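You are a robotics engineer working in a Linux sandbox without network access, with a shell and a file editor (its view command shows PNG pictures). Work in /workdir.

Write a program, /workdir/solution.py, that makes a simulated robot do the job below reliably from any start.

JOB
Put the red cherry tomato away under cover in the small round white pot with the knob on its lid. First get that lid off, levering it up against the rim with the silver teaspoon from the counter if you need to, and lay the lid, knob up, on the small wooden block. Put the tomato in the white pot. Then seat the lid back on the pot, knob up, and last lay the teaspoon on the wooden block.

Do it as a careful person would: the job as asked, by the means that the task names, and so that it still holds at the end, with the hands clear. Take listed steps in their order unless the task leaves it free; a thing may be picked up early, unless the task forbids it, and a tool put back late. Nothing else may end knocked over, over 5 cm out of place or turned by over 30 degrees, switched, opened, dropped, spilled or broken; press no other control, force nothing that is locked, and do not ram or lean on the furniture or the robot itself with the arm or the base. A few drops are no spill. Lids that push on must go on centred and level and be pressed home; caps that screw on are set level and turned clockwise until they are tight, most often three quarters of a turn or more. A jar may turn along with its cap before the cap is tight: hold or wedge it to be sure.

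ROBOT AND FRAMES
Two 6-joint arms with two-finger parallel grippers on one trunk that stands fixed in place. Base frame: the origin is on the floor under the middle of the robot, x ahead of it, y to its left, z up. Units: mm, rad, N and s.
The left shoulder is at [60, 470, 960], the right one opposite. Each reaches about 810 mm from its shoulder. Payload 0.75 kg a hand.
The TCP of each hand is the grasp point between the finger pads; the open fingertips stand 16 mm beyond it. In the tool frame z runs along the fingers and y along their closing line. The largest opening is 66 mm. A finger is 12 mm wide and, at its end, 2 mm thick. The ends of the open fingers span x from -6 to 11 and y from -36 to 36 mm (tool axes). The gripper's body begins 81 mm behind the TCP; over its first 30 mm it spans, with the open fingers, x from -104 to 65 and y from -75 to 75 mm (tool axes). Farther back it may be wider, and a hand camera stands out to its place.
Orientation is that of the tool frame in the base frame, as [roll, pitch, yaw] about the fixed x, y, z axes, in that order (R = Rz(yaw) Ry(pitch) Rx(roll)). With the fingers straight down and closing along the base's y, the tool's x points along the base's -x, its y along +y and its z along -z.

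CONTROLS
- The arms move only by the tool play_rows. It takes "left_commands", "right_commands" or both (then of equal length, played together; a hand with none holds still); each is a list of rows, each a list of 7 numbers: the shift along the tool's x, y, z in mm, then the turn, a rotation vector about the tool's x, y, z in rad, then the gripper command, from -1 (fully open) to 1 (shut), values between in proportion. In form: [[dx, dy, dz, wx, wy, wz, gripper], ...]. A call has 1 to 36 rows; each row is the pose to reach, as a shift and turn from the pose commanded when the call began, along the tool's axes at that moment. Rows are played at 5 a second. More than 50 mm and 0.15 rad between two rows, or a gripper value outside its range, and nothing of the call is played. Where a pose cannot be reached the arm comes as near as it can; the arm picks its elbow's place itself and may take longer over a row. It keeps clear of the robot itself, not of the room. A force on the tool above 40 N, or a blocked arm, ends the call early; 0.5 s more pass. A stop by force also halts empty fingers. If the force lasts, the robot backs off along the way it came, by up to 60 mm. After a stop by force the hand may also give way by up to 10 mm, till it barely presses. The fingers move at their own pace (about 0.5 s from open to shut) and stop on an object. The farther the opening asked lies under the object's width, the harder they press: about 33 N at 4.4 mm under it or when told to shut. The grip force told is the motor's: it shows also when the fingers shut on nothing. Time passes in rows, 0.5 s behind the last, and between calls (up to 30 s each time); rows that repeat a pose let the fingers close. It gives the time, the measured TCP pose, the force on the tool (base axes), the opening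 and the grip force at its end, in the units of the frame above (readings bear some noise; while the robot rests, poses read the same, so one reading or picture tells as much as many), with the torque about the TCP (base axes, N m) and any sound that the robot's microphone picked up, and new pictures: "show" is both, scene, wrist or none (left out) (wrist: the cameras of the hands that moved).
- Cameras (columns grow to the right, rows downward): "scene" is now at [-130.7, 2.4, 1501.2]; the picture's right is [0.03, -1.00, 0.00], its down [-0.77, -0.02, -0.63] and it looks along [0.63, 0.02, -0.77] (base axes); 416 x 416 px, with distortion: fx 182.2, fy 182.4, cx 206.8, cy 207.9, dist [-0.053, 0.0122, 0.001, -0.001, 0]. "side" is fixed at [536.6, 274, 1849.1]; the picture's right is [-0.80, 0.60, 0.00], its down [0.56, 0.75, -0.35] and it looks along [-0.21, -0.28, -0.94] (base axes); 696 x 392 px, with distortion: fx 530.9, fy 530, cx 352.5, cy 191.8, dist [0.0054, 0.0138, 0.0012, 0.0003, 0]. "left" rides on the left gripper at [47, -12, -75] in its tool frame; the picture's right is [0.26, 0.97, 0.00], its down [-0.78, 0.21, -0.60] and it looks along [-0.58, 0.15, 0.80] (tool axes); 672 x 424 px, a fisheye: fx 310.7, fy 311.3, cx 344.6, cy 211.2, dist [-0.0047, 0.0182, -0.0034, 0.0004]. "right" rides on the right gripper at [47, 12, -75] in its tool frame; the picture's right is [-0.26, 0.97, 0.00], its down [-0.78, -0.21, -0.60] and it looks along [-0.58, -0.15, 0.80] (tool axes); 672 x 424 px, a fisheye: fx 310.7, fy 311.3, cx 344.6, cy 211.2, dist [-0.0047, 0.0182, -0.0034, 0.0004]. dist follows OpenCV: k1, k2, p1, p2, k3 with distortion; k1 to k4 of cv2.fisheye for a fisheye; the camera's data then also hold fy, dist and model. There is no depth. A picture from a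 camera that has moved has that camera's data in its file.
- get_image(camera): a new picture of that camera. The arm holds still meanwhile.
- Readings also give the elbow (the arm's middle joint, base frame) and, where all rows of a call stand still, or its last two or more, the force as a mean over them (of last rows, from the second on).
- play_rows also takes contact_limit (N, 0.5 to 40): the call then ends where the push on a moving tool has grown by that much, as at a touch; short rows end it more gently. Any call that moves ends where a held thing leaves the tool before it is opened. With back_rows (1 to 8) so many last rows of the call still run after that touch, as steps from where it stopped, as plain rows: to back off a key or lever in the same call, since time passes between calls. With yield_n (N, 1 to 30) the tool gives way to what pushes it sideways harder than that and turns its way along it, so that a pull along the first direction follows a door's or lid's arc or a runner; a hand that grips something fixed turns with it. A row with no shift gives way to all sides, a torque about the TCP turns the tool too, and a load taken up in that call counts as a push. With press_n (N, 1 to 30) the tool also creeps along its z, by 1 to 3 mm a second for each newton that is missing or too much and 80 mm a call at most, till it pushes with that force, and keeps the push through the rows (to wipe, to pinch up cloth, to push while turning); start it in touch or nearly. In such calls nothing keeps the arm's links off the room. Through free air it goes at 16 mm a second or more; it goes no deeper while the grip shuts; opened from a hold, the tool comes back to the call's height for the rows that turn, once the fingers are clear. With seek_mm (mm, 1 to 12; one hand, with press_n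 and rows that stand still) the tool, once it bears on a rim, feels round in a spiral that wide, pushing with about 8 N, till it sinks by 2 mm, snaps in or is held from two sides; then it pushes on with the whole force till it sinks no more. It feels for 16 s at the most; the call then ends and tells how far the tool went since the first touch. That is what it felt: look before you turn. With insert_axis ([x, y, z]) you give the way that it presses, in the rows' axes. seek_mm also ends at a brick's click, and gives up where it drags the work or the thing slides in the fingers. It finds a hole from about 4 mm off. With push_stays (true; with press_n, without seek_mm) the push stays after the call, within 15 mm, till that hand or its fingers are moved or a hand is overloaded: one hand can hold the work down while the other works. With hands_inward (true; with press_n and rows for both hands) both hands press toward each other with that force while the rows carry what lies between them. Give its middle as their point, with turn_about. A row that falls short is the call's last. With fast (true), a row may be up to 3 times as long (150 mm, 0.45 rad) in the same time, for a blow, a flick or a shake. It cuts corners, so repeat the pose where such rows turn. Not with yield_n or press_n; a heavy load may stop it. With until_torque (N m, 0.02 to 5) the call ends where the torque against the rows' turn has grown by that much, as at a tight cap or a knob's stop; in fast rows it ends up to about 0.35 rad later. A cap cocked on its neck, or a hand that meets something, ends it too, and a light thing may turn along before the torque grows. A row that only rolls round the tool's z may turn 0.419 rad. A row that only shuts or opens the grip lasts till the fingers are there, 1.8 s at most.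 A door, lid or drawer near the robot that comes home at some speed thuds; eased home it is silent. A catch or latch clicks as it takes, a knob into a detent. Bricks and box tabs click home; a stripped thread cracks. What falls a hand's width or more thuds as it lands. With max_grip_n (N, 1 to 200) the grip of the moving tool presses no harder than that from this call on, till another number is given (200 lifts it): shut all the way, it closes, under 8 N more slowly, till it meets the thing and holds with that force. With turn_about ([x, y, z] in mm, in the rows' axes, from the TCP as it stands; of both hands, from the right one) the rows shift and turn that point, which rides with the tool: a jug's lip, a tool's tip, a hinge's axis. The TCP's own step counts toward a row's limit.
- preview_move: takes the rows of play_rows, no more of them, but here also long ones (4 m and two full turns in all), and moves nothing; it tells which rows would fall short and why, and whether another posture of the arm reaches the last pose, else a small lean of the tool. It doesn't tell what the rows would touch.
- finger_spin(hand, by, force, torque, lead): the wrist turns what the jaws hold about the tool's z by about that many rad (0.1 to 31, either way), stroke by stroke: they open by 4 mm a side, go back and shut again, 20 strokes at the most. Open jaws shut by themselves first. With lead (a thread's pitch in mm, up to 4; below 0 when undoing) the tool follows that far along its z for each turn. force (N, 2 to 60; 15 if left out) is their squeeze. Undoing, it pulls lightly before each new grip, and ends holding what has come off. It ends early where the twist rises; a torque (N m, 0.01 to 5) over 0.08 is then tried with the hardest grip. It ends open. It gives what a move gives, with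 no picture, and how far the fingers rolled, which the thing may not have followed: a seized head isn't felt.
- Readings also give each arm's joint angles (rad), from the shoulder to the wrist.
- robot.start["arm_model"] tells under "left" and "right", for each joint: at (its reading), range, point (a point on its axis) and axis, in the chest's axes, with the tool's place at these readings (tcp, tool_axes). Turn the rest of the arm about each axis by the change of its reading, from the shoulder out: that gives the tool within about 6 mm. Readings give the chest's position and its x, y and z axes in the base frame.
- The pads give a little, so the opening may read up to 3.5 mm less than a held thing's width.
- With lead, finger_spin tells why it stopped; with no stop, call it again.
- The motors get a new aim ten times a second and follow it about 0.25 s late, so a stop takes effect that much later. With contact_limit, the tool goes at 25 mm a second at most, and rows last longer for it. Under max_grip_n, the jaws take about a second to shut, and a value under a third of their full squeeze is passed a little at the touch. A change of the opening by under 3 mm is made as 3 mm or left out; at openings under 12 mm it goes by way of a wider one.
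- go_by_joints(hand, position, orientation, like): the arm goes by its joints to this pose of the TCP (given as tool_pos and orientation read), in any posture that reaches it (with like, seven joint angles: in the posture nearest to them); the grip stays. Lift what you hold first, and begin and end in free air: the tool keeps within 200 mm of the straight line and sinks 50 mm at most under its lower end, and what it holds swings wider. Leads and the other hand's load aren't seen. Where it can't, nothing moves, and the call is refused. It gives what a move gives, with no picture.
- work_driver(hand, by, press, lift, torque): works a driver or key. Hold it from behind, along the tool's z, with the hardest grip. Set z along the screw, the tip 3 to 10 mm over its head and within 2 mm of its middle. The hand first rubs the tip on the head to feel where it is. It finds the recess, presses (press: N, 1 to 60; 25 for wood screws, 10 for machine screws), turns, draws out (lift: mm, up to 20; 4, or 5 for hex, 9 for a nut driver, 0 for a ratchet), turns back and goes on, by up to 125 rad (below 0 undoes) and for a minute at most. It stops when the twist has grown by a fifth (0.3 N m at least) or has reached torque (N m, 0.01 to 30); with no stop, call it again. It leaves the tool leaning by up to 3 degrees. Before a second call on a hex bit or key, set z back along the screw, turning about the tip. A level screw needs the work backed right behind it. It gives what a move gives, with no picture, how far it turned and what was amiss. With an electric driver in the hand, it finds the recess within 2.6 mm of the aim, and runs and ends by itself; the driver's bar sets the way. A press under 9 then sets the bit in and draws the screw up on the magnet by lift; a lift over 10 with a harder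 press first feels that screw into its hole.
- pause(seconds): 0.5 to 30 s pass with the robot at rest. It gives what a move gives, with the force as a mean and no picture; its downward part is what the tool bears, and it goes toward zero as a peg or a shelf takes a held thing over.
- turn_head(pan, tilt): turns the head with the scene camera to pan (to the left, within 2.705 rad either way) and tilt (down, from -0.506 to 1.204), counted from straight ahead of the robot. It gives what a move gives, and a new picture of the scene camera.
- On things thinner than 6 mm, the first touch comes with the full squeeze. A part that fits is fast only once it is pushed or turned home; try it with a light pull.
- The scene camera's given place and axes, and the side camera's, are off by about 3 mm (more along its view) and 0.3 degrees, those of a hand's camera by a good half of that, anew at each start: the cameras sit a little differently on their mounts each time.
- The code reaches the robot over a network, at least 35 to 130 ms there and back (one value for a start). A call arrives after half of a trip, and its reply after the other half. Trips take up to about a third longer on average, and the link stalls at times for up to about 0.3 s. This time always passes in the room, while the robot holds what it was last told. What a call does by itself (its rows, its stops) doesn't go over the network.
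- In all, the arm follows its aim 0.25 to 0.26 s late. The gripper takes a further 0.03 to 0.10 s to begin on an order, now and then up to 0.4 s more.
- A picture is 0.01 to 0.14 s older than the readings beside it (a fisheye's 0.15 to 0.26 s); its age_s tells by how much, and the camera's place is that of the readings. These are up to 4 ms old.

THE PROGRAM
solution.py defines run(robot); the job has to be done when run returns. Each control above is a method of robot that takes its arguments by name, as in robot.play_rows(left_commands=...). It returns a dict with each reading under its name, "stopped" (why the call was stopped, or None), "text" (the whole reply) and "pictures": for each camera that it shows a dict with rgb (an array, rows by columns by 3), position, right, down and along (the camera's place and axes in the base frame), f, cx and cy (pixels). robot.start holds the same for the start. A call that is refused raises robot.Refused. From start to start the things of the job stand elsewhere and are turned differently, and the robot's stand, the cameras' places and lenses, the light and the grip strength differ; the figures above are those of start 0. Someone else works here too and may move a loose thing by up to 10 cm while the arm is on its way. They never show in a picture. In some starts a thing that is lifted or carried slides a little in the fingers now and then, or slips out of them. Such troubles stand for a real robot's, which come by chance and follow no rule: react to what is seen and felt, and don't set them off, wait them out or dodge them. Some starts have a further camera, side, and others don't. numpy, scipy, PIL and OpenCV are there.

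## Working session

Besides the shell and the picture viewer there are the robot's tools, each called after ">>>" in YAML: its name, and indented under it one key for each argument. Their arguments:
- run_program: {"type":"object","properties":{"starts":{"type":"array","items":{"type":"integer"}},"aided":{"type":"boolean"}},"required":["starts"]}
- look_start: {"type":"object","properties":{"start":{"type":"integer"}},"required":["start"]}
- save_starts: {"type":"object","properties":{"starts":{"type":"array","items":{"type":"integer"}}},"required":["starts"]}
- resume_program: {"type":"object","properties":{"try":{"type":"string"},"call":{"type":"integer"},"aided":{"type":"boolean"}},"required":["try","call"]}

Start 0 reads:
clock: 0.0
left_tool_pos: [259.0, 130.9, 1166.7]
left_orientation: [3.133, -0.007, 3.14]
left_ft_force: [0.0, 0.5, -0.1]
left_torque: [-0.01, -0.05, 0.01]
left_gripper_width: 66.0
left_grip_force: 0.2
left_joint angles: [1.038, 0.218, 0.0, 0.918, 0.002, 2.016, 1.037]
left_elbow: [122.2, 363.9, 1239.7]
right_tool_pos: [270.3, -106.0, 1166.1]
right_orientation: [-3.129, -0.007, -3.14]
right_ft_force: [0.7, 0.7, 0.7]
right_torque: [0.05, -0.01, 0.0]
right_gripper_width: 66.0
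right_grip_force: 0.0
right_joint angles: [1.047, 0.358, 0.0, 0.707, 0.0, 2.091, 1.045]
right_elbow: [140.0, -331.0, 1220.2]
chest position: [0.1, -0.1, 960.0]
chest axes: [[1.0, -0.0002, 0.0], [0.0002, 1.0, 0.0], [0.0, 0.0, 1.0]]
head pan, tilt: [0.03, 0.885]
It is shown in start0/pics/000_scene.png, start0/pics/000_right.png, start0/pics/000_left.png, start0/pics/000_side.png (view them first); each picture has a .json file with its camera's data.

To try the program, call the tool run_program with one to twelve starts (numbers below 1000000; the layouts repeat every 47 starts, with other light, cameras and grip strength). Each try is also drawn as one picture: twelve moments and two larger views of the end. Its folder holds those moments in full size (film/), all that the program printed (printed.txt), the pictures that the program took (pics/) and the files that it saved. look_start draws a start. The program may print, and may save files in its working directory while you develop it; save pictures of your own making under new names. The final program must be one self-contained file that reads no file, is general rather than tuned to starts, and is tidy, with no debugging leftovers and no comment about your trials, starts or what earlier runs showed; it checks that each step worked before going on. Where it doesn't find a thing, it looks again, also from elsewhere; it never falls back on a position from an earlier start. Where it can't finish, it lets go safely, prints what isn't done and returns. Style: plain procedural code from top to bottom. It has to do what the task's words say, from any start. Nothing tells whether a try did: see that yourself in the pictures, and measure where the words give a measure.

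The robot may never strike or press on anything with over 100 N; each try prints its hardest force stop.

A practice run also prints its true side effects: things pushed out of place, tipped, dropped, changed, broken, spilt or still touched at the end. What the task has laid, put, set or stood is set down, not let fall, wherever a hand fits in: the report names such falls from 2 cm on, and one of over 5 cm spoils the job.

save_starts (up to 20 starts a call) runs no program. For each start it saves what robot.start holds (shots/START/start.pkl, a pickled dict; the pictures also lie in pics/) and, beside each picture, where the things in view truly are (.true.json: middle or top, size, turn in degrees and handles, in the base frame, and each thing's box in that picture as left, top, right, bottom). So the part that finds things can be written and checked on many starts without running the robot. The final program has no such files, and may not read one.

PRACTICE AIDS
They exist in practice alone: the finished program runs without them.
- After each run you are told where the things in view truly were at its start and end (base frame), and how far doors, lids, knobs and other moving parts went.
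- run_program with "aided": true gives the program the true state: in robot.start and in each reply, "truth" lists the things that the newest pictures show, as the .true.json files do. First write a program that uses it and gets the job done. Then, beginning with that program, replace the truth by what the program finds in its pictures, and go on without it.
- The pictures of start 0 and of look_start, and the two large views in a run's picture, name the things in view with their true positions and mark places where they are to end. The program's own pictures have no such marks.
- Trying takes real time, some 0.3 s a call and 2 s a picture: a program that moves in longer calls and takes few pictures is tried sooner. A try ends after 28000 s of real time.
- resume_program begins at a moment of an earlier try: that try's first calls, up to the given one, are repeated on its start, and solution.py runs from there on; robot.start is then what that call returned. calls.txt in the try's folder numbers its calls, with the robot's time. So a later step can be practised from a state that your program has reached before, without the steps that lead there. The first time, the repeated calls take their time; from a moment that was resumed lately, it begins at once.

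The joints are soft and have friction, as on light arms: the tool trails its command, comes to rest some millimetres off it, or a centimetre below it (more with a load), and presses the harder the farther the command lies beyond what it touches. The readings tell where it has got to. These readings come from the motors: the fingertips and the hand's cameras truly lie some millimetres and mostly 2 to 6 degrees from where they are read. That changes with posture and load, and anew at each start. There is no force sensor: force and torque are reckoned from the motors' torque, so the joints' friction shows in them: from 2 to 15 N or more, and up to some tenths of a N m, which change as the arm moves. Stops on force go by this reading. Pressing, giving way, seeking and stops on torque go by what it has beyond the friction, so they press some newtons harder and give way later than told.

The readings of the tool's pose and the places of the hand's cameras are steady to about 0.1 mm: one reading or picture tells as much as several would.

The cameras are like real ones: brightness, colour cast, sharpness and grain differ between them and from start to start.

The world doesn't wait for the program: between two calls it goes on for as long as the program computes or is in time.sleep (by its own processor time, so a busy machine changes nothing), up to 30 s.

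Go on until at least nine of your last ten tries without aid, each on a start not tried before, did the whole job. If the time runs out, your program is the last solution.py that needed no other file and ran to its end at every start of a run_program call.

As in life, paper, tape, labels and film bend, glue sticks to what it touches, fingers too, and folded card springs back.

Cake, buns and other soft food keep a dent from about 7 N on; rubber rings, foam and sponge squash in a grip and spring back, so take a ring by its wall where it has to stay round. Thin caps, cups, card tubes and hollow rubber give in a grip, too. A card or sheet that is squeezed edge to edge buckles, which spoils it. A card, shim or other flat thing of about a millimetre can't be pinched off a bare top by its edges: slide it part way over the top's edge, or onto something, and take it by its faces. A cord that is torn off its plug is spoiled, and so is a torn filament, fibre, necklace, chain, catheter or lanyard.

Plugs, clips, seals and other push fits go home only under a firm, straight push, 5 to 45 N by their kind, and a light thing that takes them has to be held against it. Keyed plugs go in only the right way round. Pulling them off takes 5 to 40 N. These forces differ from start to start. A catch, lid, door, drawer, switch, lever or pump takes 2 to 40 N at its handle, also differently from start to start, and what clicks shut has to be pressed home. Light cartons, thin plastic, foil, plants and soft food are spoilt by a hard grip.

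```bash
cd /workdir && ls -laR . | head -50 && for f in start0/pics/*.json; do echo $f; cat $f; echo; done; nproc; free -g; python3 -V; pip list 2>/dev/null
```

```text
.:
total 16
drwxr-xr-x  4 agent agent 4096 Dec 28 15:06 .
drwxr-xr-x 22 root  root  4096 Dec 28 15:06 ..
drwxr-xr-x  2 agent agent 4096 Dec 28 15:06 pics
drwxr-xr-x  3 agent agent 4096 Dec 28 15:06 start0

./pics:
total 8
drwxr-xr-x 2 agent agent 4096 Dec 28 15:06 .
drwxr-xr-x 4 agent agent 4096 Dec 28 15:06 ..

./start0:
total 12
drwxr-xr-x 3 agent agent 4096 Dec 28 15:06 .
drwxr-xr-x 4 agent agent 4096 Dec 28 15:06 ..
drwxr-xr-x 2 agent agent 4096 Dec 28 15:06 pics

./start0/pics:
total 1488
drwxr-xr-x 2 agent agent   4096 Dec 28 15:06 .
drwxr-xr-x 3 agent agent   4096 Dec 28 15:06 ..
-rw-r--r-- 1 agent agent    270 Jan  1  1970 000_left.json
-rw-r--r-- 1 agent agent 373402 Jan  1  1970 000_left.png
-rw-r--r-- 1 agent agent    273 Jan  1  1970 000_right.json
-rw-r--r-- 1 agent agent 415773 Jan  1  1970 000_right.png
-rw-r--r-- 1 agent agent    271 Jan  1  1970 000_scene.json
-rw-r--r-- 1 agent agent 278856 Jan  1  1970 000_scene.png
-rw-r--r-- 1 agent agent    273 Jan  1  1970 000_side.json
-rw-r--r-- 1 agent agent 418827 Jan  1  1970 000_side.png
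start0/pics/000_left.json
{"position": [212.3, 119.2, 1242.5], "right": [-0.2532, 0.9674, 0.0082], "down": [0.78, 0.1992, 0.5932], "along": [0.5721, 0.1567, -0.805], "f": 310.7, "cx": 344.6, "cy": 211.2, "fy": 311.3, "dist": [-0.0047, 0.0182, -0.0034, 0.0004], "model": "fisheye", "age_s": 0.209}
start0/pics/000_right.json
{"position": [222.9, -92.9, 1240.9], "right": [0.2554, 0.9667, -0.0136], "down": [0.7794, -0.1975, 0.5945], "along": [0.572, -0.1625, -0.804], "f": 310.7, "cx": 344.6, "cy": 211.2, "fy": 311.3, "dist": [-0.0047, 0.0182, -0.0034, 0.0004], "model": "fisheye", "age_s": 0.238}
start0/pics/000_scene.json
{"position": [-130.7, 2.4, 1501.2], "right": [0.0303, -0.9995, 0.0], "down": [-0.7735, -0.0234, -0.6334], "along": [0.6331, 0.0192, -0.7738], "f": 182.2, "cx": 206.8, "cy": 207.9, "fy": 182.4, "dist": [-0.053, 0.0122, 0.001, -0.001, 0], "model": "radial", "age_s": 0.048}
start0/pics/000_side.json
{"position": [536.6, 274.0, 1849.1], "right": [-0.8029, 0.5961, 0.0], "down": [0.5581, 0.7518, -0.3511], "along": [-0.2093, -0.2819, -0.9363], "f": 530.9, "cx": 352.5, "cy": 191.8, "fy": 530.0, "dist": [0.0054, 0.0138, 0.0012, 0.0003, 0], "model": "radial", "age_s": 0.085}
2
               total        used        free      shared  buff/cache   available
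Mem:               3           0           3           0           0           3
Swap:              0           0           0
Python 3.13.15
```

View /workdir/start0/pics/000_scene.png

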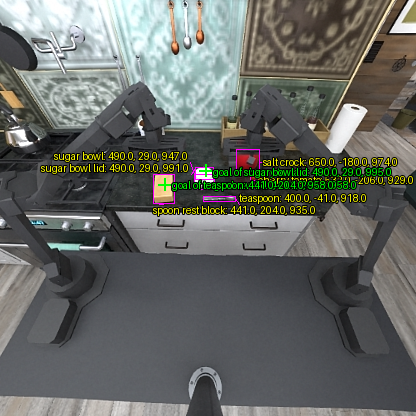

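View /workdir/start0/pics/000_right.png

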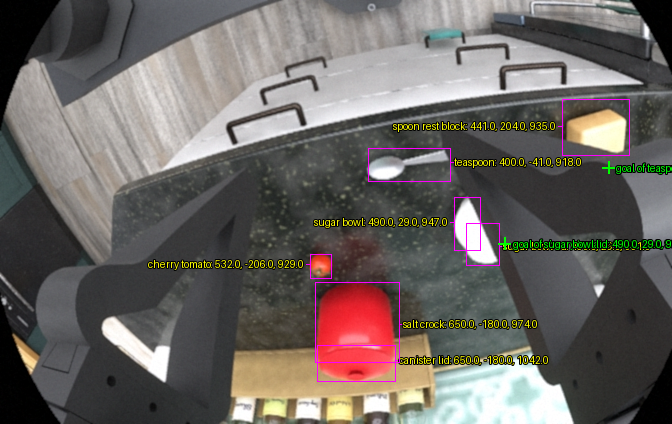

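View /workdir/start0/pics/000_left.png

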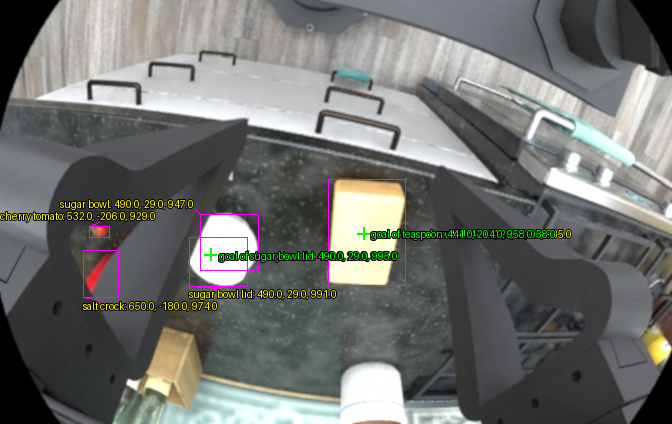

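View /workdir/start0/pics/000_side.png

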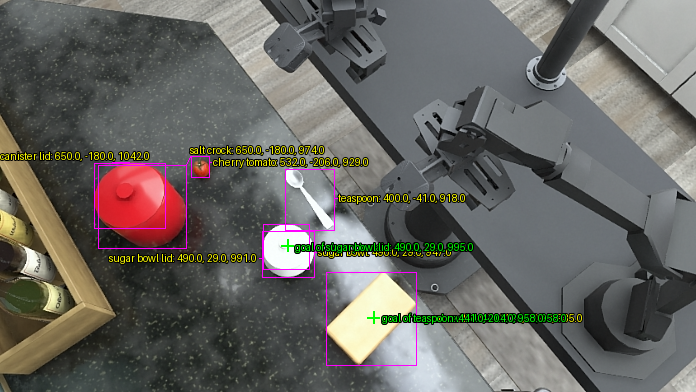

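>>> save_starts:
  starts: [0,1,2,3,4,5,6,7,8,9,10,11,12,13,14,15,16,17,18,19]

```text
shots/0: start.pkl, pics/000_scene.true.json, pics/000_right.true.json, pics/000_left.true.json, pics/000_side.true.json
shots/1: start.pkl, pics/000_scene.true.json, pics/000_right.true.json, pics/000_left.true.json, pics/000_side.true.json
shots/2: start.pkl, pics/000_scene.true.json, pics/000_right.true.json, pics/000_left.true.json, pics/000_side.true.json
shots/3: start.pkl, pics/000_scene.true.json, pics/000_right.true.json, pics/000_left.true.json, pics/000_side.true.json
shots/4: start.pkl, pics/000_scene.true.json, pics/000_right.true.json, pics/000_left.true.json, pics/000_side.true.json
shots/5: start.pkl, pics/000_scene.true.json, pics/000_right.true.json, pics/000_left.true.json, pics/000_side.true.json
shots/6: start.pkl, pics/000_scene.true.json, pics/000_right.true.json, pics/000_left.true.json, pics/000_side.true.json
shots/7: start.pkl, pics/000_scene.true.json, pics/000_right.true.json, pics/000_left.true.json, pics/000_side.true.json
shots/8: start.pkl, pics/000_scene.true.json, pics/000_right.true.json, pics/000_left.true.json, pics/000_side.true.json
shots/9: start.pkl, pics/000_scene.true.json, pics/000_right.true.json, pics/000_left.true.json, pics/000_side.true.json
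shots/10: start.pkl, pics/000_scene.true.json, pics/000_right.true.json, pics/000_left.true.json, pics/000_side.true.json
shots/11: start.pkl, pics/000_scene.true.json, pics/000_right.true.json, pics/000_left.true.json, pics/000_side.true.json
shots/12: start.pkl, pics/000_scene.true.json, pics/000_right.true.json, pics/000_left.true.json, pics/000_side.true.json
shots/13: start.pkl, pics/000_scene.true.json, pics/000_right.true.json, pics/000_left.true.json, pics/000_side.true.json
shots/14: start.pkl, pics/000_scene.true.json, pics/000_right.true.json, pics/000_left.true.json, pics/000_side.true.json
shots/15: start.pkl, pics/000_scene.true.json, pics/000_right.true.json, pics/000_left.true.json, pics/000_side.true.json
shots/16: start.pkl, pics/000_scene.true.json, pics/000_right.true.json, pics/000_left.true.json, pics/000_side.true.json
shots/17: start.pkl, pics/000_scene.true.json, pics/000_right.true.json, pics/000_left.true.json, pics/000_side.true.json
shots/18: start.pkl, pics/000_scene.true.json, pics/000_right.true.json, pics/000_left.true.json, pics/000_side.true.json
shots/19: start.pkl, pics/000_scene.true.json, pics/000_right.true.json, pics/000_left.true.json, pics/000_side.true.json
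```

```bash
cd /workdir; cat shots/0/pics/000_side.true.json; echo; python3 -c "
import pickle
d=pickle.load(open('shots/0/start.pkl','rb'))
for k,v in d.items():
    if k=='pictures':
        for c,p in v.items(): print(c,{a:(b if a!='rgb' else b.shape) for a,b in p.items()})
    else: print(k,':',v)
"
```

```text
{"time_s": 0.0, "things": [{"name": "sugar bowl lid", "centre": [490.0, 29.0, 991.0], "size": [78.0, 78.0, 36.0], "yaw": -90.0, "tilt": 0, "foot_top_z": [973.0, 1009.0], "handles": [[490.0, 29.0, 1005.0]], "box": [263, 224, 309, 269]}, {"name": "spoon rest block", "centre": [441.0, 204.0, 935.0], "size": [140.0, 80.0, 40.0], "yaw": 8.0, "tilt": 0, "foot_top_z": [915.0, 955.0], "box": [326, 272, 416, 365]}, {"name": "cherry tomato", "centre": [532.0, -206.0, 929.0], "size": [30.0, 30.0, 27.0], "yaw": 57.0, "tilt": 0, "foot_top_z": [915.0, 942.0], "box": [191, 156, 209, 177]}, {"name": "sugar bowl", "centre": [490.0, 29.0, 947.0], "size": [89.0, 89.0, 65.0], "yaw": -90.0, "tilt": 0, "foot_top_z": [915.0, 980.0], "box": [262, 231, 314, 277]}, {"name": "teaspoon", "centre": [400.0, -41.0, 918.0], "size": [140.0, 25.0, 6.0], "yaw": -90.0, "tilt": 0, "foot_top_z": [915.0, 921.0], "box": [285, 169, 334, 230]}, {"name": "canister lid", "centre": [650.0, -180.0, 1042.0], "size": [113.0, 113.0, 26.0], "yaw": -90.0, "tilt": 0, "foot_top_z": [1029.0, 1055.0], "box": [94, 163, 165, 228]}, {"name": "salt crock", "centre": [650.0, -180.0, 974.0], "size": [120.0, 120.0, 118.0], "yaw": -90.0, "tilt": 0, "foot_top_z": [915.0, 1033.0], "box": [98, 165, 186, 248]}]}
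stopped : None
text : clock: 0.0
left_tool_pos: [259.0, 130.9, 1166.7]
left_orientation: [3.133, -0.007, 3.14]
left_ft_force: [0.0, 0.5, -0.1]
left_torque: [-0.01, -0.05, 0.01]
left_gripper_width: 66.0
left_grip_force: 0.2
left_joint angles: [1.038, 0.218, 0.0, 0.918, 0.002, 2.016, 1.037]
left_elbow: [122.2, 363.9, 1239.7]
right_tool_pos: [270.3, -106.0, 1166.1]
right_orientation: [-3.129, -0.007, -3.14]
right_ft_force: [0.7, 0.7, 0.7]
right_torque: [0.05, -0.01, 0.0]
right_gripper_width: 66.0
right_grip_force: 0.0
right_joint angles: [1.047, 0.358, 0.0, 0.707, 0.0, 2.091, 1.045]
right_elbow: [140.0, -331.0, 1220.2]
chest position: [0.1, -0.1, 960.0]
chest axes: [[1.0, -0.0002, 0.0], [0.0002, 1.0, 0.0], [0.0, 0.0, 1.0]]
head pan, tilt: [0.03, 0.885]
clock : 0.0
left_tool_pos : [259.0, 130.9, 1166.7]
left_orientation : [3.133, -0.007, 3.14]
left_ft_force : [0.0, 0.5, -0.1]
left_torque : [-0.01, -0.05, 0.01]
left_gripper_width : 66.0
left_grip_force : 0.2
left_joint angles : [1.038, 0.218, 0.0, 0.918, 0.002, 2.016, 1.037]
left_elbow : [122.2, 363.9, 1239.7]
right_tool_pos : [270.3, -106.0, 1166.1]
right_orientation : [-3.129, -0.007, -3.14]
right_ft_force : [0.7, 0.7, 0.7]
right_torque : [0.05, -0.01, 0.0]
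right_gripper_width : 66.0
right_grip_force : 0.0
right_joint angles : [1.047, 0.358, 0.0, 0.707, 0.0, 2.091, 1.045]
right_elbow : [140.0, -331.0, 1220.2]
chest position : [0.1, -0.1, 960.0]
chest axes : [[1.0, -0.0002, 0.0], [0.0002, 1.0, 0.0], [0.0, 0.0, 1.0]]
head pan, tilt : [0.03, 0.885]
scene {'position': array([-130.7,    2.4, 1501.2]), 'right': array([ 0.0303, -0.9995,  0.    ]), 'down': array([-0.7735, -0.0234, -0.6334]), 'along': array([ 0.6331,  0.0192, -0.7738]), 'f': 182.2, 'cx': 206.8, 'cy': 207.9, 'fy': 182.4, 'dist': array([-0.053 ,  0.0122,  0.001 , -0.001 ,  0.    ]), 'model': 'radial', 'age_s': 0.048, 'rgb': (416, 416, 3)}
right {'position': array([ 222.9,  -92.9, 1240.9]), 'right': array([ 0.2554,  0.9667, -0.0136]), 'down': array([ 0.7794, -0.1975,  0.5945]), 'along': array([ 0.572 , -0.1625, -0.804 ]), 'f': 310.7, 'cx': 344.6, 'cy': 211.2, 'fy': 311.3, 'dist': array([-0.0047,  0.0182, -0.0034,  0.0004]), 'model': 'fisheye', 'age_s': 0.238, 'rgb': (424, 672, 3)}
left {'position': array([ 212.3,  119.2, 1242.5]), 'right': array([-0.2532,  0.9674,  0.0082]), 'down': array([0.78  , 0.1992, 0.5932]), 'along': array([ 0.5721,  0.1567, -0.805 ]), 'f': 310.7, 'cx': 344.6, 'cy': 211.2, 'fy': 311.3, 'dist': array([-0.0047,  0.0182, -0.0034,  0.0004]), 'model': 'fisheye', 'age_s': 0.209, 'rgb': (424, 672, 3)}
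side {'position': array([ 536.6,  274. , 1849.1]), 'right': array([-0.8029,  0.5961,  0.    ]), 'down': array([ 0.5581,  0.7518, -0.3511]), 'along': array([-0.2093, -0.2819, -0.9363]), 'f': 530.9, 'cx': 352.5, 'cy': 191.8, 'fy': 530.0, 'dist': array([0.0054, 0.0138, 0.0012, 0.0003, 0.    ]), 'model': 'radial', 'age_s': 0.085, 'rgb': (392, 696, 3)}
arm_model : {'left': {'at': [1.03882, 0.21817, 0.0, 0.91717, 0.00244, 2.01673, 1.0376], 'range': [[-3.05433, 3.05433], [-1.81514, 1.22173], [0.0, 0.0], [0.03491, 3.10669], [-3.05433, 3.05433], [-1.8326, 2.19911], [-3.05433, 3.05433]], 'point': [[60.0, 470.0, -48.0], [60.0, 470.0, 0.0], [60.0, 470.0, 0.0], [122.4, 363.9, 280.0], [214.4, 207.7, 364.4], [260.4, 129.5, 406.5], [259.6, 130.3, 301.8]], 'axis': [[0.0, 0.0, -1.0], [0.8618, 0.5072, 0.0], [0.0, 0.0, 0.0], [0.8618, 0.5072, 0.0], [-0.4599, 0.7814, -0.4218], [0.8624, 0.5063, -0.0022], [0.0072, -0.0079, 0.9999]], 'slides': [False, False, False, False, False, False, False], 'tcp': [259.0, 131.1, 206.8], 'tool_axes': [[-1.0, 0.0015, 0.0064], [0.0016, 1.0, 0.0079], [-0.0064, 0.0079, -0.9999]]}, 'right': {'at': [1.04702, 0.35762, 0.0, 0.70651, 0.0007, 2.09125, 1.04475], 'range': [[-3.05433, 3.05433], [-1.81514, 1.22173], [0.0, 0.0], [0.03491, 3.10669], [-3.05433, 3.05433], [-1.8326, 2.19911], [-3.05433, 3.05433]], 'point': [[60.0, -470.0, -48.1], [60.0, -470.0, 0.0], [60.0, -470.0, 0.0], [140.4, -330.8, 260.2], [227.9, -179.3, 357.2], [271.6, -103.6, 405.8], [270.8, -104.8, 301.0]], 'axis': [[0.0, 0.0, 1.0], [-0.866, 0.5001, 0.0], [0.0, 0.0, 0.0], [-0.866, 0.5001, 0.0], [0.4373, 0.7572, 0.4853], [-0.8661, 0.4998, 0.0006], [-0.0074, -0.0116, -0.9999]], 'slides': [False, False, False, False, False, False, False], 'tcp': [270.2, -105.9, 206.0], 'tool_axes': [[-1.0, -0.0019, 0.0067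], [-0.002, 0.9999, -0.0116], [-0.0066, -0.0116, -0.9999]]}}
```

```bash
cd /workdir && cat > lst.py <<'E'
import json,glob,sys,pickle
for s in sorted(int(x.split('/')[1]) for x in glob.glob('shots/*')):
    T={}
    for f in glob.glob(f'shots/{s}/pics/*.true.json'):
        d=json.load(open(f))
        for t in (d if isinstance(d,list) else d.get('things',[])):
            T[t['name']]=t
    print(s, [ (n,{k:v for k,v in t.items() if k not in('name','box')}) for n,t in sorted(T.items())] if s<2 else list(T))
E
python3 lst.py
```

```text
0 [('canister lid', {'centre': [650.0, -180.0, 1042.0], 'size': [113.0, 113.0, 26.0], 'yaw': -90.0, 'tilt': 0, 'foot_top_z': [1029.0, 1055.0]}), ('cherry tomato', {'centre': [532.0, -206.0, 929.0], 'size': [30.0, 30.0, 27.0], 'yaw': 57.0, 'tilt': 0, 'foot_top_z': [915.0, 942.0]}), ('salt crock', {'centre': [650.0, -180.0, 974.0], 'size': [120.0, 120.0, 118.0], 'yaw': -90.0, 'tilt': 0, 'foot_top_z': [915.0, 1033.0]}), ('spoon rest block', {'centre': [441.0, 204.0, 935.0], 'size': [140.0, 80.0, 40.0], 'yaw': 8.0, 'tilt': 0, 'foot_top_z': [915.0, 955.0]}), ('sugar bowl', {'centre': [490.0, 29.0, 947.0], 'size': [89.0, 89.0, 65.0], 'yaw': -90.0, 'tilt': 0, 'foot_top_z': [915.0, 980.0]}), ('sugar bowl lid', {'centre': [490.0, 29.0, 991.0], 'size': [78.0, 78.0, 36.0], 'yaw': -90.0, 'tilt': 0, 'foot_top_z': [973.0, 1009.0], 'handles': [[490.0, 29.0, 1005.0]]}), ('teaspoon', {'centre': [400.0, -41.0, 918.0], 'size': [140.0, 25.0, 6.0], 'yaw': -90.0, 'tilt': 0, 'foot_top_z': [915.0, 921.0]})]
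1 [('cherry tomato', {'centre': [458.0, -266.0, 929.0], 'size': [30.0, 30.0, 27.0], 'yaw': -75.0, 'tilt': 0, 'foot_top_z': [915.0, 942.0]}), ('spoon rest block', {'centre': [544.0, 199.0, 935.0], 'size': [140.0, 80.0, 40.0], 'yaw': 113.0, 'tilt': 0, 'foot_top_z': [915.0, 955.0]}), ('sugar bowl', {'centre': [540.0, 31.0, 947.0], 'size': [89.0, 89.0, 65.0], 'yaw': -90.0, 'tilt': 0, 'foot_top_z': [915.0, 980.0]}), ('sugar bowl lid', {'centre': [540.0, 31.0, 991.0], 'size': [78.0, 78.0, 36.0], 'yaw': -90.0, 'tilt': 0, 'foot_top_z': [973.0, 1009.0], 'handles': [[540.0, 31.0, 1005.0]]}), ('teaspoon', {'centre': [446.0, -64.0, 918.0], 'size': [140.0, 25.0, 6.0], 'yaw': 19.0, 'tilt': 0, 'foot_top_z': [915.0, 921.0]})]
2 ['sugar bowl lid', 'spoon rest block', 'cherry tomato', 'sugar bowl', 'teaspoon', 'canister lid']
3 ['sugar bowl lid', 'spoon rest block', 'cherry tomato', 'sugar bowl', 'teaspoon']
4 ['sugar bowl lid', 'spoon rest block', 'cherry tomato', 'sugar bowl', 'teaspoon']
5 ['sugar bowl lid', 'spoon rest block', 'cherry tomato', 'sugar bowl', 'teaspoon']
6 ['sugar bowl lid', 'spoon rest block', 'cherry tomato', 'sugar bowl', 'teaspoon', 'canister lid']
7 ['sugar bowl lid', 'spoon rest block', 'cherry tomato', 'sugar bowl', 'teaspoon', 'canister lid', 'salt crock']
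8 ['sugar bowl lid', 'spoon rest block', 'cherry tomato', 'sugar bowl', 'teaspoon']
9 ['sugar bowl lid', 'spoon rest block', 'cherry tomato', 'sugar bowl', 'teaspoon']
10 ['sugar bowl lid', 'spoon rest block', 'cherry tomato', 'sugar bowl', 'teaspoon']
11 ['sugar bowl lid', 'spoon rest block', 'cherry tomato', 'sugar bowl', 'teaspoon', 'canister lid']
12 ['sugar bowl lid', 'spoon rest block', 'cherry tomato', 'sugar bowl', 'teaspoon', 'canister lid']
13 ['sugar bowl lid', 'spoon rest block', 'cherry tomato', 'sugar bowl', 'teaspoon', 'front right burner knob']
14 ['sugar bowl lid', 'spoon rest block', 'cherry tomato', 'sugar bowl', 'teaspoon']
15 ['sugar bowl lid', 'spoon rest block', 'cherry tomato', 'sugar bowl', 'teaspoon']
16 ['sugar bowl lid', 'spoon rest block', 'cherry tomato', 'sugar bowl', 'teaspoon']
17 ['sugar bowl lid', 'spoon rest block', 'cherry tomato', 'sugar bowl', 'teaspoon', 'canister lid', 'salt crock']
18 ['sugar bowl lid', 'spoon rest block', 'cherry tomato', 'sugar bowl', 'teaspoon']
19 ['sugar bowl lid', 'spoon rest block', 'cherry tomato', 'sugar bowl', 'teaspoon']
```

```bash
cd /workdir && cat > lst.py <<'E'
import json,glob,sys,pickle
def truth(s):
    T={}
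    for f in glob.glob(f'shots/{s}/pics/*.true.json'):
        d=json.load(open(f))
        for t in d.get('things',[]): T[t['name']]=t
    return T
if __name__=='__main__':
  for s in sorted(int(x.split('/')[1]) for x in glob.glob('shots/*')):
    T=truth(s)
    d=pickle.load(open(f'shots/{s}/start.pkl','rb'))
    o=f'{s:3d} '
    for n in ['sugar bowl','teaspoon','spoon rest block','cherry tomato']:
        t=T.get(n)
        if t: o+=f"| {n[:5]} {[int(x) for x in t['centre']]} {[int(x) for x in t['size']]} {t['yaw']:.0f} "
    t=T['sugar bowl lid']; o+=f"lid {t['size']} {t['foot_top_z']}"
    print(o,'side' in d, d['head pan, tilt'], d['left_tool_pos'],d['right_tool_pos'])
E
python3 lst.py
python3 - <<'E'
from PIL import Image
import os
for cam in ['scene','side']:
    ims=[Image.open(f'/workdir/shots/{s}/pics/000_{cam}.png') for s in range(12)]
    w,h=ims[0].size
    nc=4 if cam=='scene' else 3
    M=Image.new('RGB',(w*nc,h*(12//nc)))
    for i,im in enumerate(ims): M.paste(im,((i%nc)*w,(i//nc)*h))
    M.save(f'/workdir/pics/m_{cam}.png')
E
```

```text
  0 | sugar [490, 29, 947] [89, 89, 65] -90 | teasp [400, -41, 918] [140, 25, 6] -90 | spoon [441, 204, 935] [140, 80, 40] 8 | cherr [532, -206, 929] [30, 30, 27] 57 lid [78.0, 78.0, 36.0] [973.0, 1009.0] False [0.03, 0.885] [259.0, 130.9, 1166.7] [270.3, -106.0, 1166.1]
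  1 | sugar [540, 31, 947] [89, 89, 65] -90 | teasp [446, -64, 918] [140, 25, 6] 19 | spoon [544, 199, 935] [140, 80, 40] 113 | cherr [458, -266, 929] [30, 30, 27] -75 lid [78.0, 78.0, 36.0] [973.0, 1009.0] False [0.063, 0.613] [260.8, 127.9, 1166.3] [300.4, -470.0, 1158.1]
  2 | sugar [440, 38, 947] [89, 89, 65] -90 | teasp [335, 1, 918] [140, 25, 6] -78 | spoon [367, 261, 935] [140, 80, 40] -21 | cherr [409, -138, 929] [30, 30, 27] 37 lid [78.0, 78.0, 36.0] [973.0, 1009.0] False [0.288, 0.808] [294.5, 197.8, 1167.0] [300.3, -469.7, 1158.2]
  3 | sugar [490, 50, 947] [89, 89, 65] -90 | teasp [428, -53, 918] [140, 25, 6] -163 | spoon [471, 252, 935] [140, 80, 40] -100 | cherr [478, -304, 929] [30, 30, 27] -54 lid [78.0, 78.0, 36.0] [973.0, 1009.0] False [0.003, 0.757] [265.5, 116.9, 1166.4] [300.4, -469.9, 1158.2]
  4 | sugar [490, 97, 947] [89, 89, 65] -90 | teasp [405, 44, 918] [140, 25, 6] -95 | spoon [465, 238, 935] [140, 80, 40] 54 | cherr [401, -230, 929] [30, 30, 27] -51 lid [78.0, 78.0, 36.0] [973.0, 1009.0] False [0.08, 0.857] [295.2, 196.8, 1167.2] [300.6, -470.1, 1158.6]
  5 | sugar [464, 100, 947] [89, 89, 65] -90 | teasp [379, 13, 918] [140, 25, 6] -99 | spoon [411, 239, 935] [140, 80, 40] -82 | cherr [452, -187, 929] [30, 30, 27] -98 lid [78.0, 78.0, 36.0] [973.0, 1009.0] False [0.112, 0.771] [303.3, 184.1, 1167.4] [300.6, -469.8, 1158.0]
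  6 | sugar [540, 75, 947] [89, 89, 65] -90 | teasp [476, -61, 918] [140, 25, 6] 104 | spoon [495, 233, 935] [140, 80, 40] 1 | cherr [551, -139, 929] [30, 30, 27] 4 lid [78.0, 78.0, 36.0] [973.0, 1009.0] False [0.168, 0.819] [301.1, 186.9, 1188.9] [275.2, -93.0, 1166.7]
  7 | sugar [410, 50, 947] [89, 89, 65] -90 | teasp [367, -83, 918] [140, 25, 6] 167 | spoon [449, 221, 935] [140, 80, 40] -72 | cherr [449, -318, 929] [30, 30, 27] -37 lid [78.0, 78.0, 36.0] [973.0, 1009.0] False [0.031, 0.913] [264.9, 119.4, 1166.8] [274.1, -97.3, 1165.8]
  8 | sugar [490, 93, 947] [89, 89, 65] -90 | teasp [400, 23, 918] [140, 25, 6] -90 | spoon [504, 311, 935] [140, 80, 40] 162 | cherr [400, -131, 929] [30, 30, 27] 114 lid [78.0, 78.0, 36.0] [973.0, 1009.0] False [0.136, 0.796] [304.0, 182.7, 1167.1] [300.8, -469.8, 1158.2]
  9 | sugar [490, 74, 947] [89, 89, 65] -90 | teasp [439, -44, 918] [140, 25, 6] -175 | spoon [469, 257, 935] [140, 80, 40] -101 | cherr [481, -192, 929] [30, 30, 27] 168 lid [78.0, 78.0, 36.0] [973.0, 1009.0] False [0.017, 0.728] [253.3, 141.4, 1167.1] [300.4, -470.4, 1158.1]
 10 | sugar [571, 0, 947] [89, 89, 65] -90 | teasp [481, -70, 918] [140, 25, 6] -90 | spoon [506, 187, 935] [140, 80, 40] -162 | cherr [542, -114, 929] [30, 30, 27] 112 lid [78.0, 78.0, 36.0] [973.0, 1009.0] False [0.122, 0.614] [273.3, 99.4, 1166.6] [275.0, -92.9, 1166.1]
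 11 | sugar [451, 100, 947] [89, 89, 65] -90 | teasp [390, -34, 918] [140, 25, 6] -54 | spoon [490, 280, 935] [140, 80, 40] -166 | cherr [520, -146, 929] [30, 30, 27] -9 lid [78.0, 78.0, 36.0] [973.0, 1009.0] False [-0.014, 0.6] [305.4, 179.5, 1166.8] [300.6, -470.2, 1158.0]
 12 | sugar [440, 131, 947] [89, 89, 65] -90 | teasp [380, -27, 918] [140, 25, 6] -140 | spoon [400, 272, 935] [140, 80, 40] -108 | cherr [493, -69, 929] [30, 30, 27] 171 lid [78.0, 78.0, 36.0] [973.0, 1009.0] False [0.269, 0.66] [286.7, 208.9, 1167.2] [300.4, -469.9, 1158.1]
 13 | sugar [465, 100, 947] [89, 89, 65] -90 | teasp [400, -43, 918] [140, 25, 6] -58 | spoon [456, 290, 935] [140, 80, 40] -85 | cherr [490, -54, 929] [30, 30, 27] -38 lid [78.0, 78.0, 36.0] [973.0, 1009.0] False [0.33, 0.969] [313.5, 277.3, 1167.4] [300.6, -470.6, 1158.3]
 14 | sugar [490, 124, 947] [89, 89, 65] -90 | teasp [385, 58, 918] [140, 25, 6] -98 | spoon [495, 287, 935] [140, 80, 40] 180 | cherr [451, -239, 929] [30, 30, 27] 54 lid [78.0, 78.0, 36.0] [973.0, 1009.0] False [0.112, 0.703] [285.3, 210.7, 1167.4] [300.4, -470.2, 1157.9]
 15 | sugar [415, 100, 947] [89, 89, 65] -90 | teasp [325, 30, 918] [140, 25, 6] -90 | spoon [452, 280, 935] [140, 80, 40] 168 | cherr [364, -84, 929] [30, 30, 27] 92 lid [78.0, 78.0, 36.0] [973.0, 1009.0] False [0.396, 0.97] [282.1, 214.6, 1166.7] [300.4, -470.3, 1158.8]
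 16 | sugar [490, 67, 947] [89, 89, 65] -90 | teasp [446, -25, 918] [140, 25, 6] -172 | spoon [457, 245, 935] [140, 80, 40] 13 | cherr [421, -234, 929] [30, 30, 27] 174 lid [78.0, 78.0, 36.0] [973.0, 1009.0] False [0.051, 0.822] [262.0, 125.4, 1166.8] [300.4, -470.2, 1158.4]
 17 | sugar [440, 52, 947] [89, 89, 65] -90 | teasp [354, -37, 918] [140, 25, 6] -168 | spoon [370, 234, 935] [140, 80, 40] -163 | cherr [404, -281, 929] [30, 30, 27] 63 lid [78.0, 78.0, 36.0] [973.0, 1009.0] False [0.072, 0.663] [292.6, 199.5, 1167.0] [274.6, -95.5, 1166.1]
 18 | sugar [440, 90, 947] [89, 89, 65] -90 | teasp [326, 15, 918] [140, 25, 6] 97 | spoon [380, 288, 935] [140, 80, 40] 85 | cherr [369, -307, 929] [30, 30, 27] 39 lid [78.0, 78.0, 36.0] [973.0, 1009.0] False [-0.031, 0.778] [271.5, 227.6, 1167.3] [300.2, -470.2, 1158.7]
 19 | sugar [440, 130, 947] [89, 89, 65] -90 | teasp [368, -52, 918] [140, 25, 6] -161 | spoon [377, 271, 935] [140, 80, 40] -74 | cherr [375, -144, 929] [30, 30, 27] 116 lid [78.0, 78.0, 36.0] [973.0, 1009.0] False [0.164, 0.812] [282.9, 213.9, 1167.0] [300.4, -470.0, 1158.0]
```

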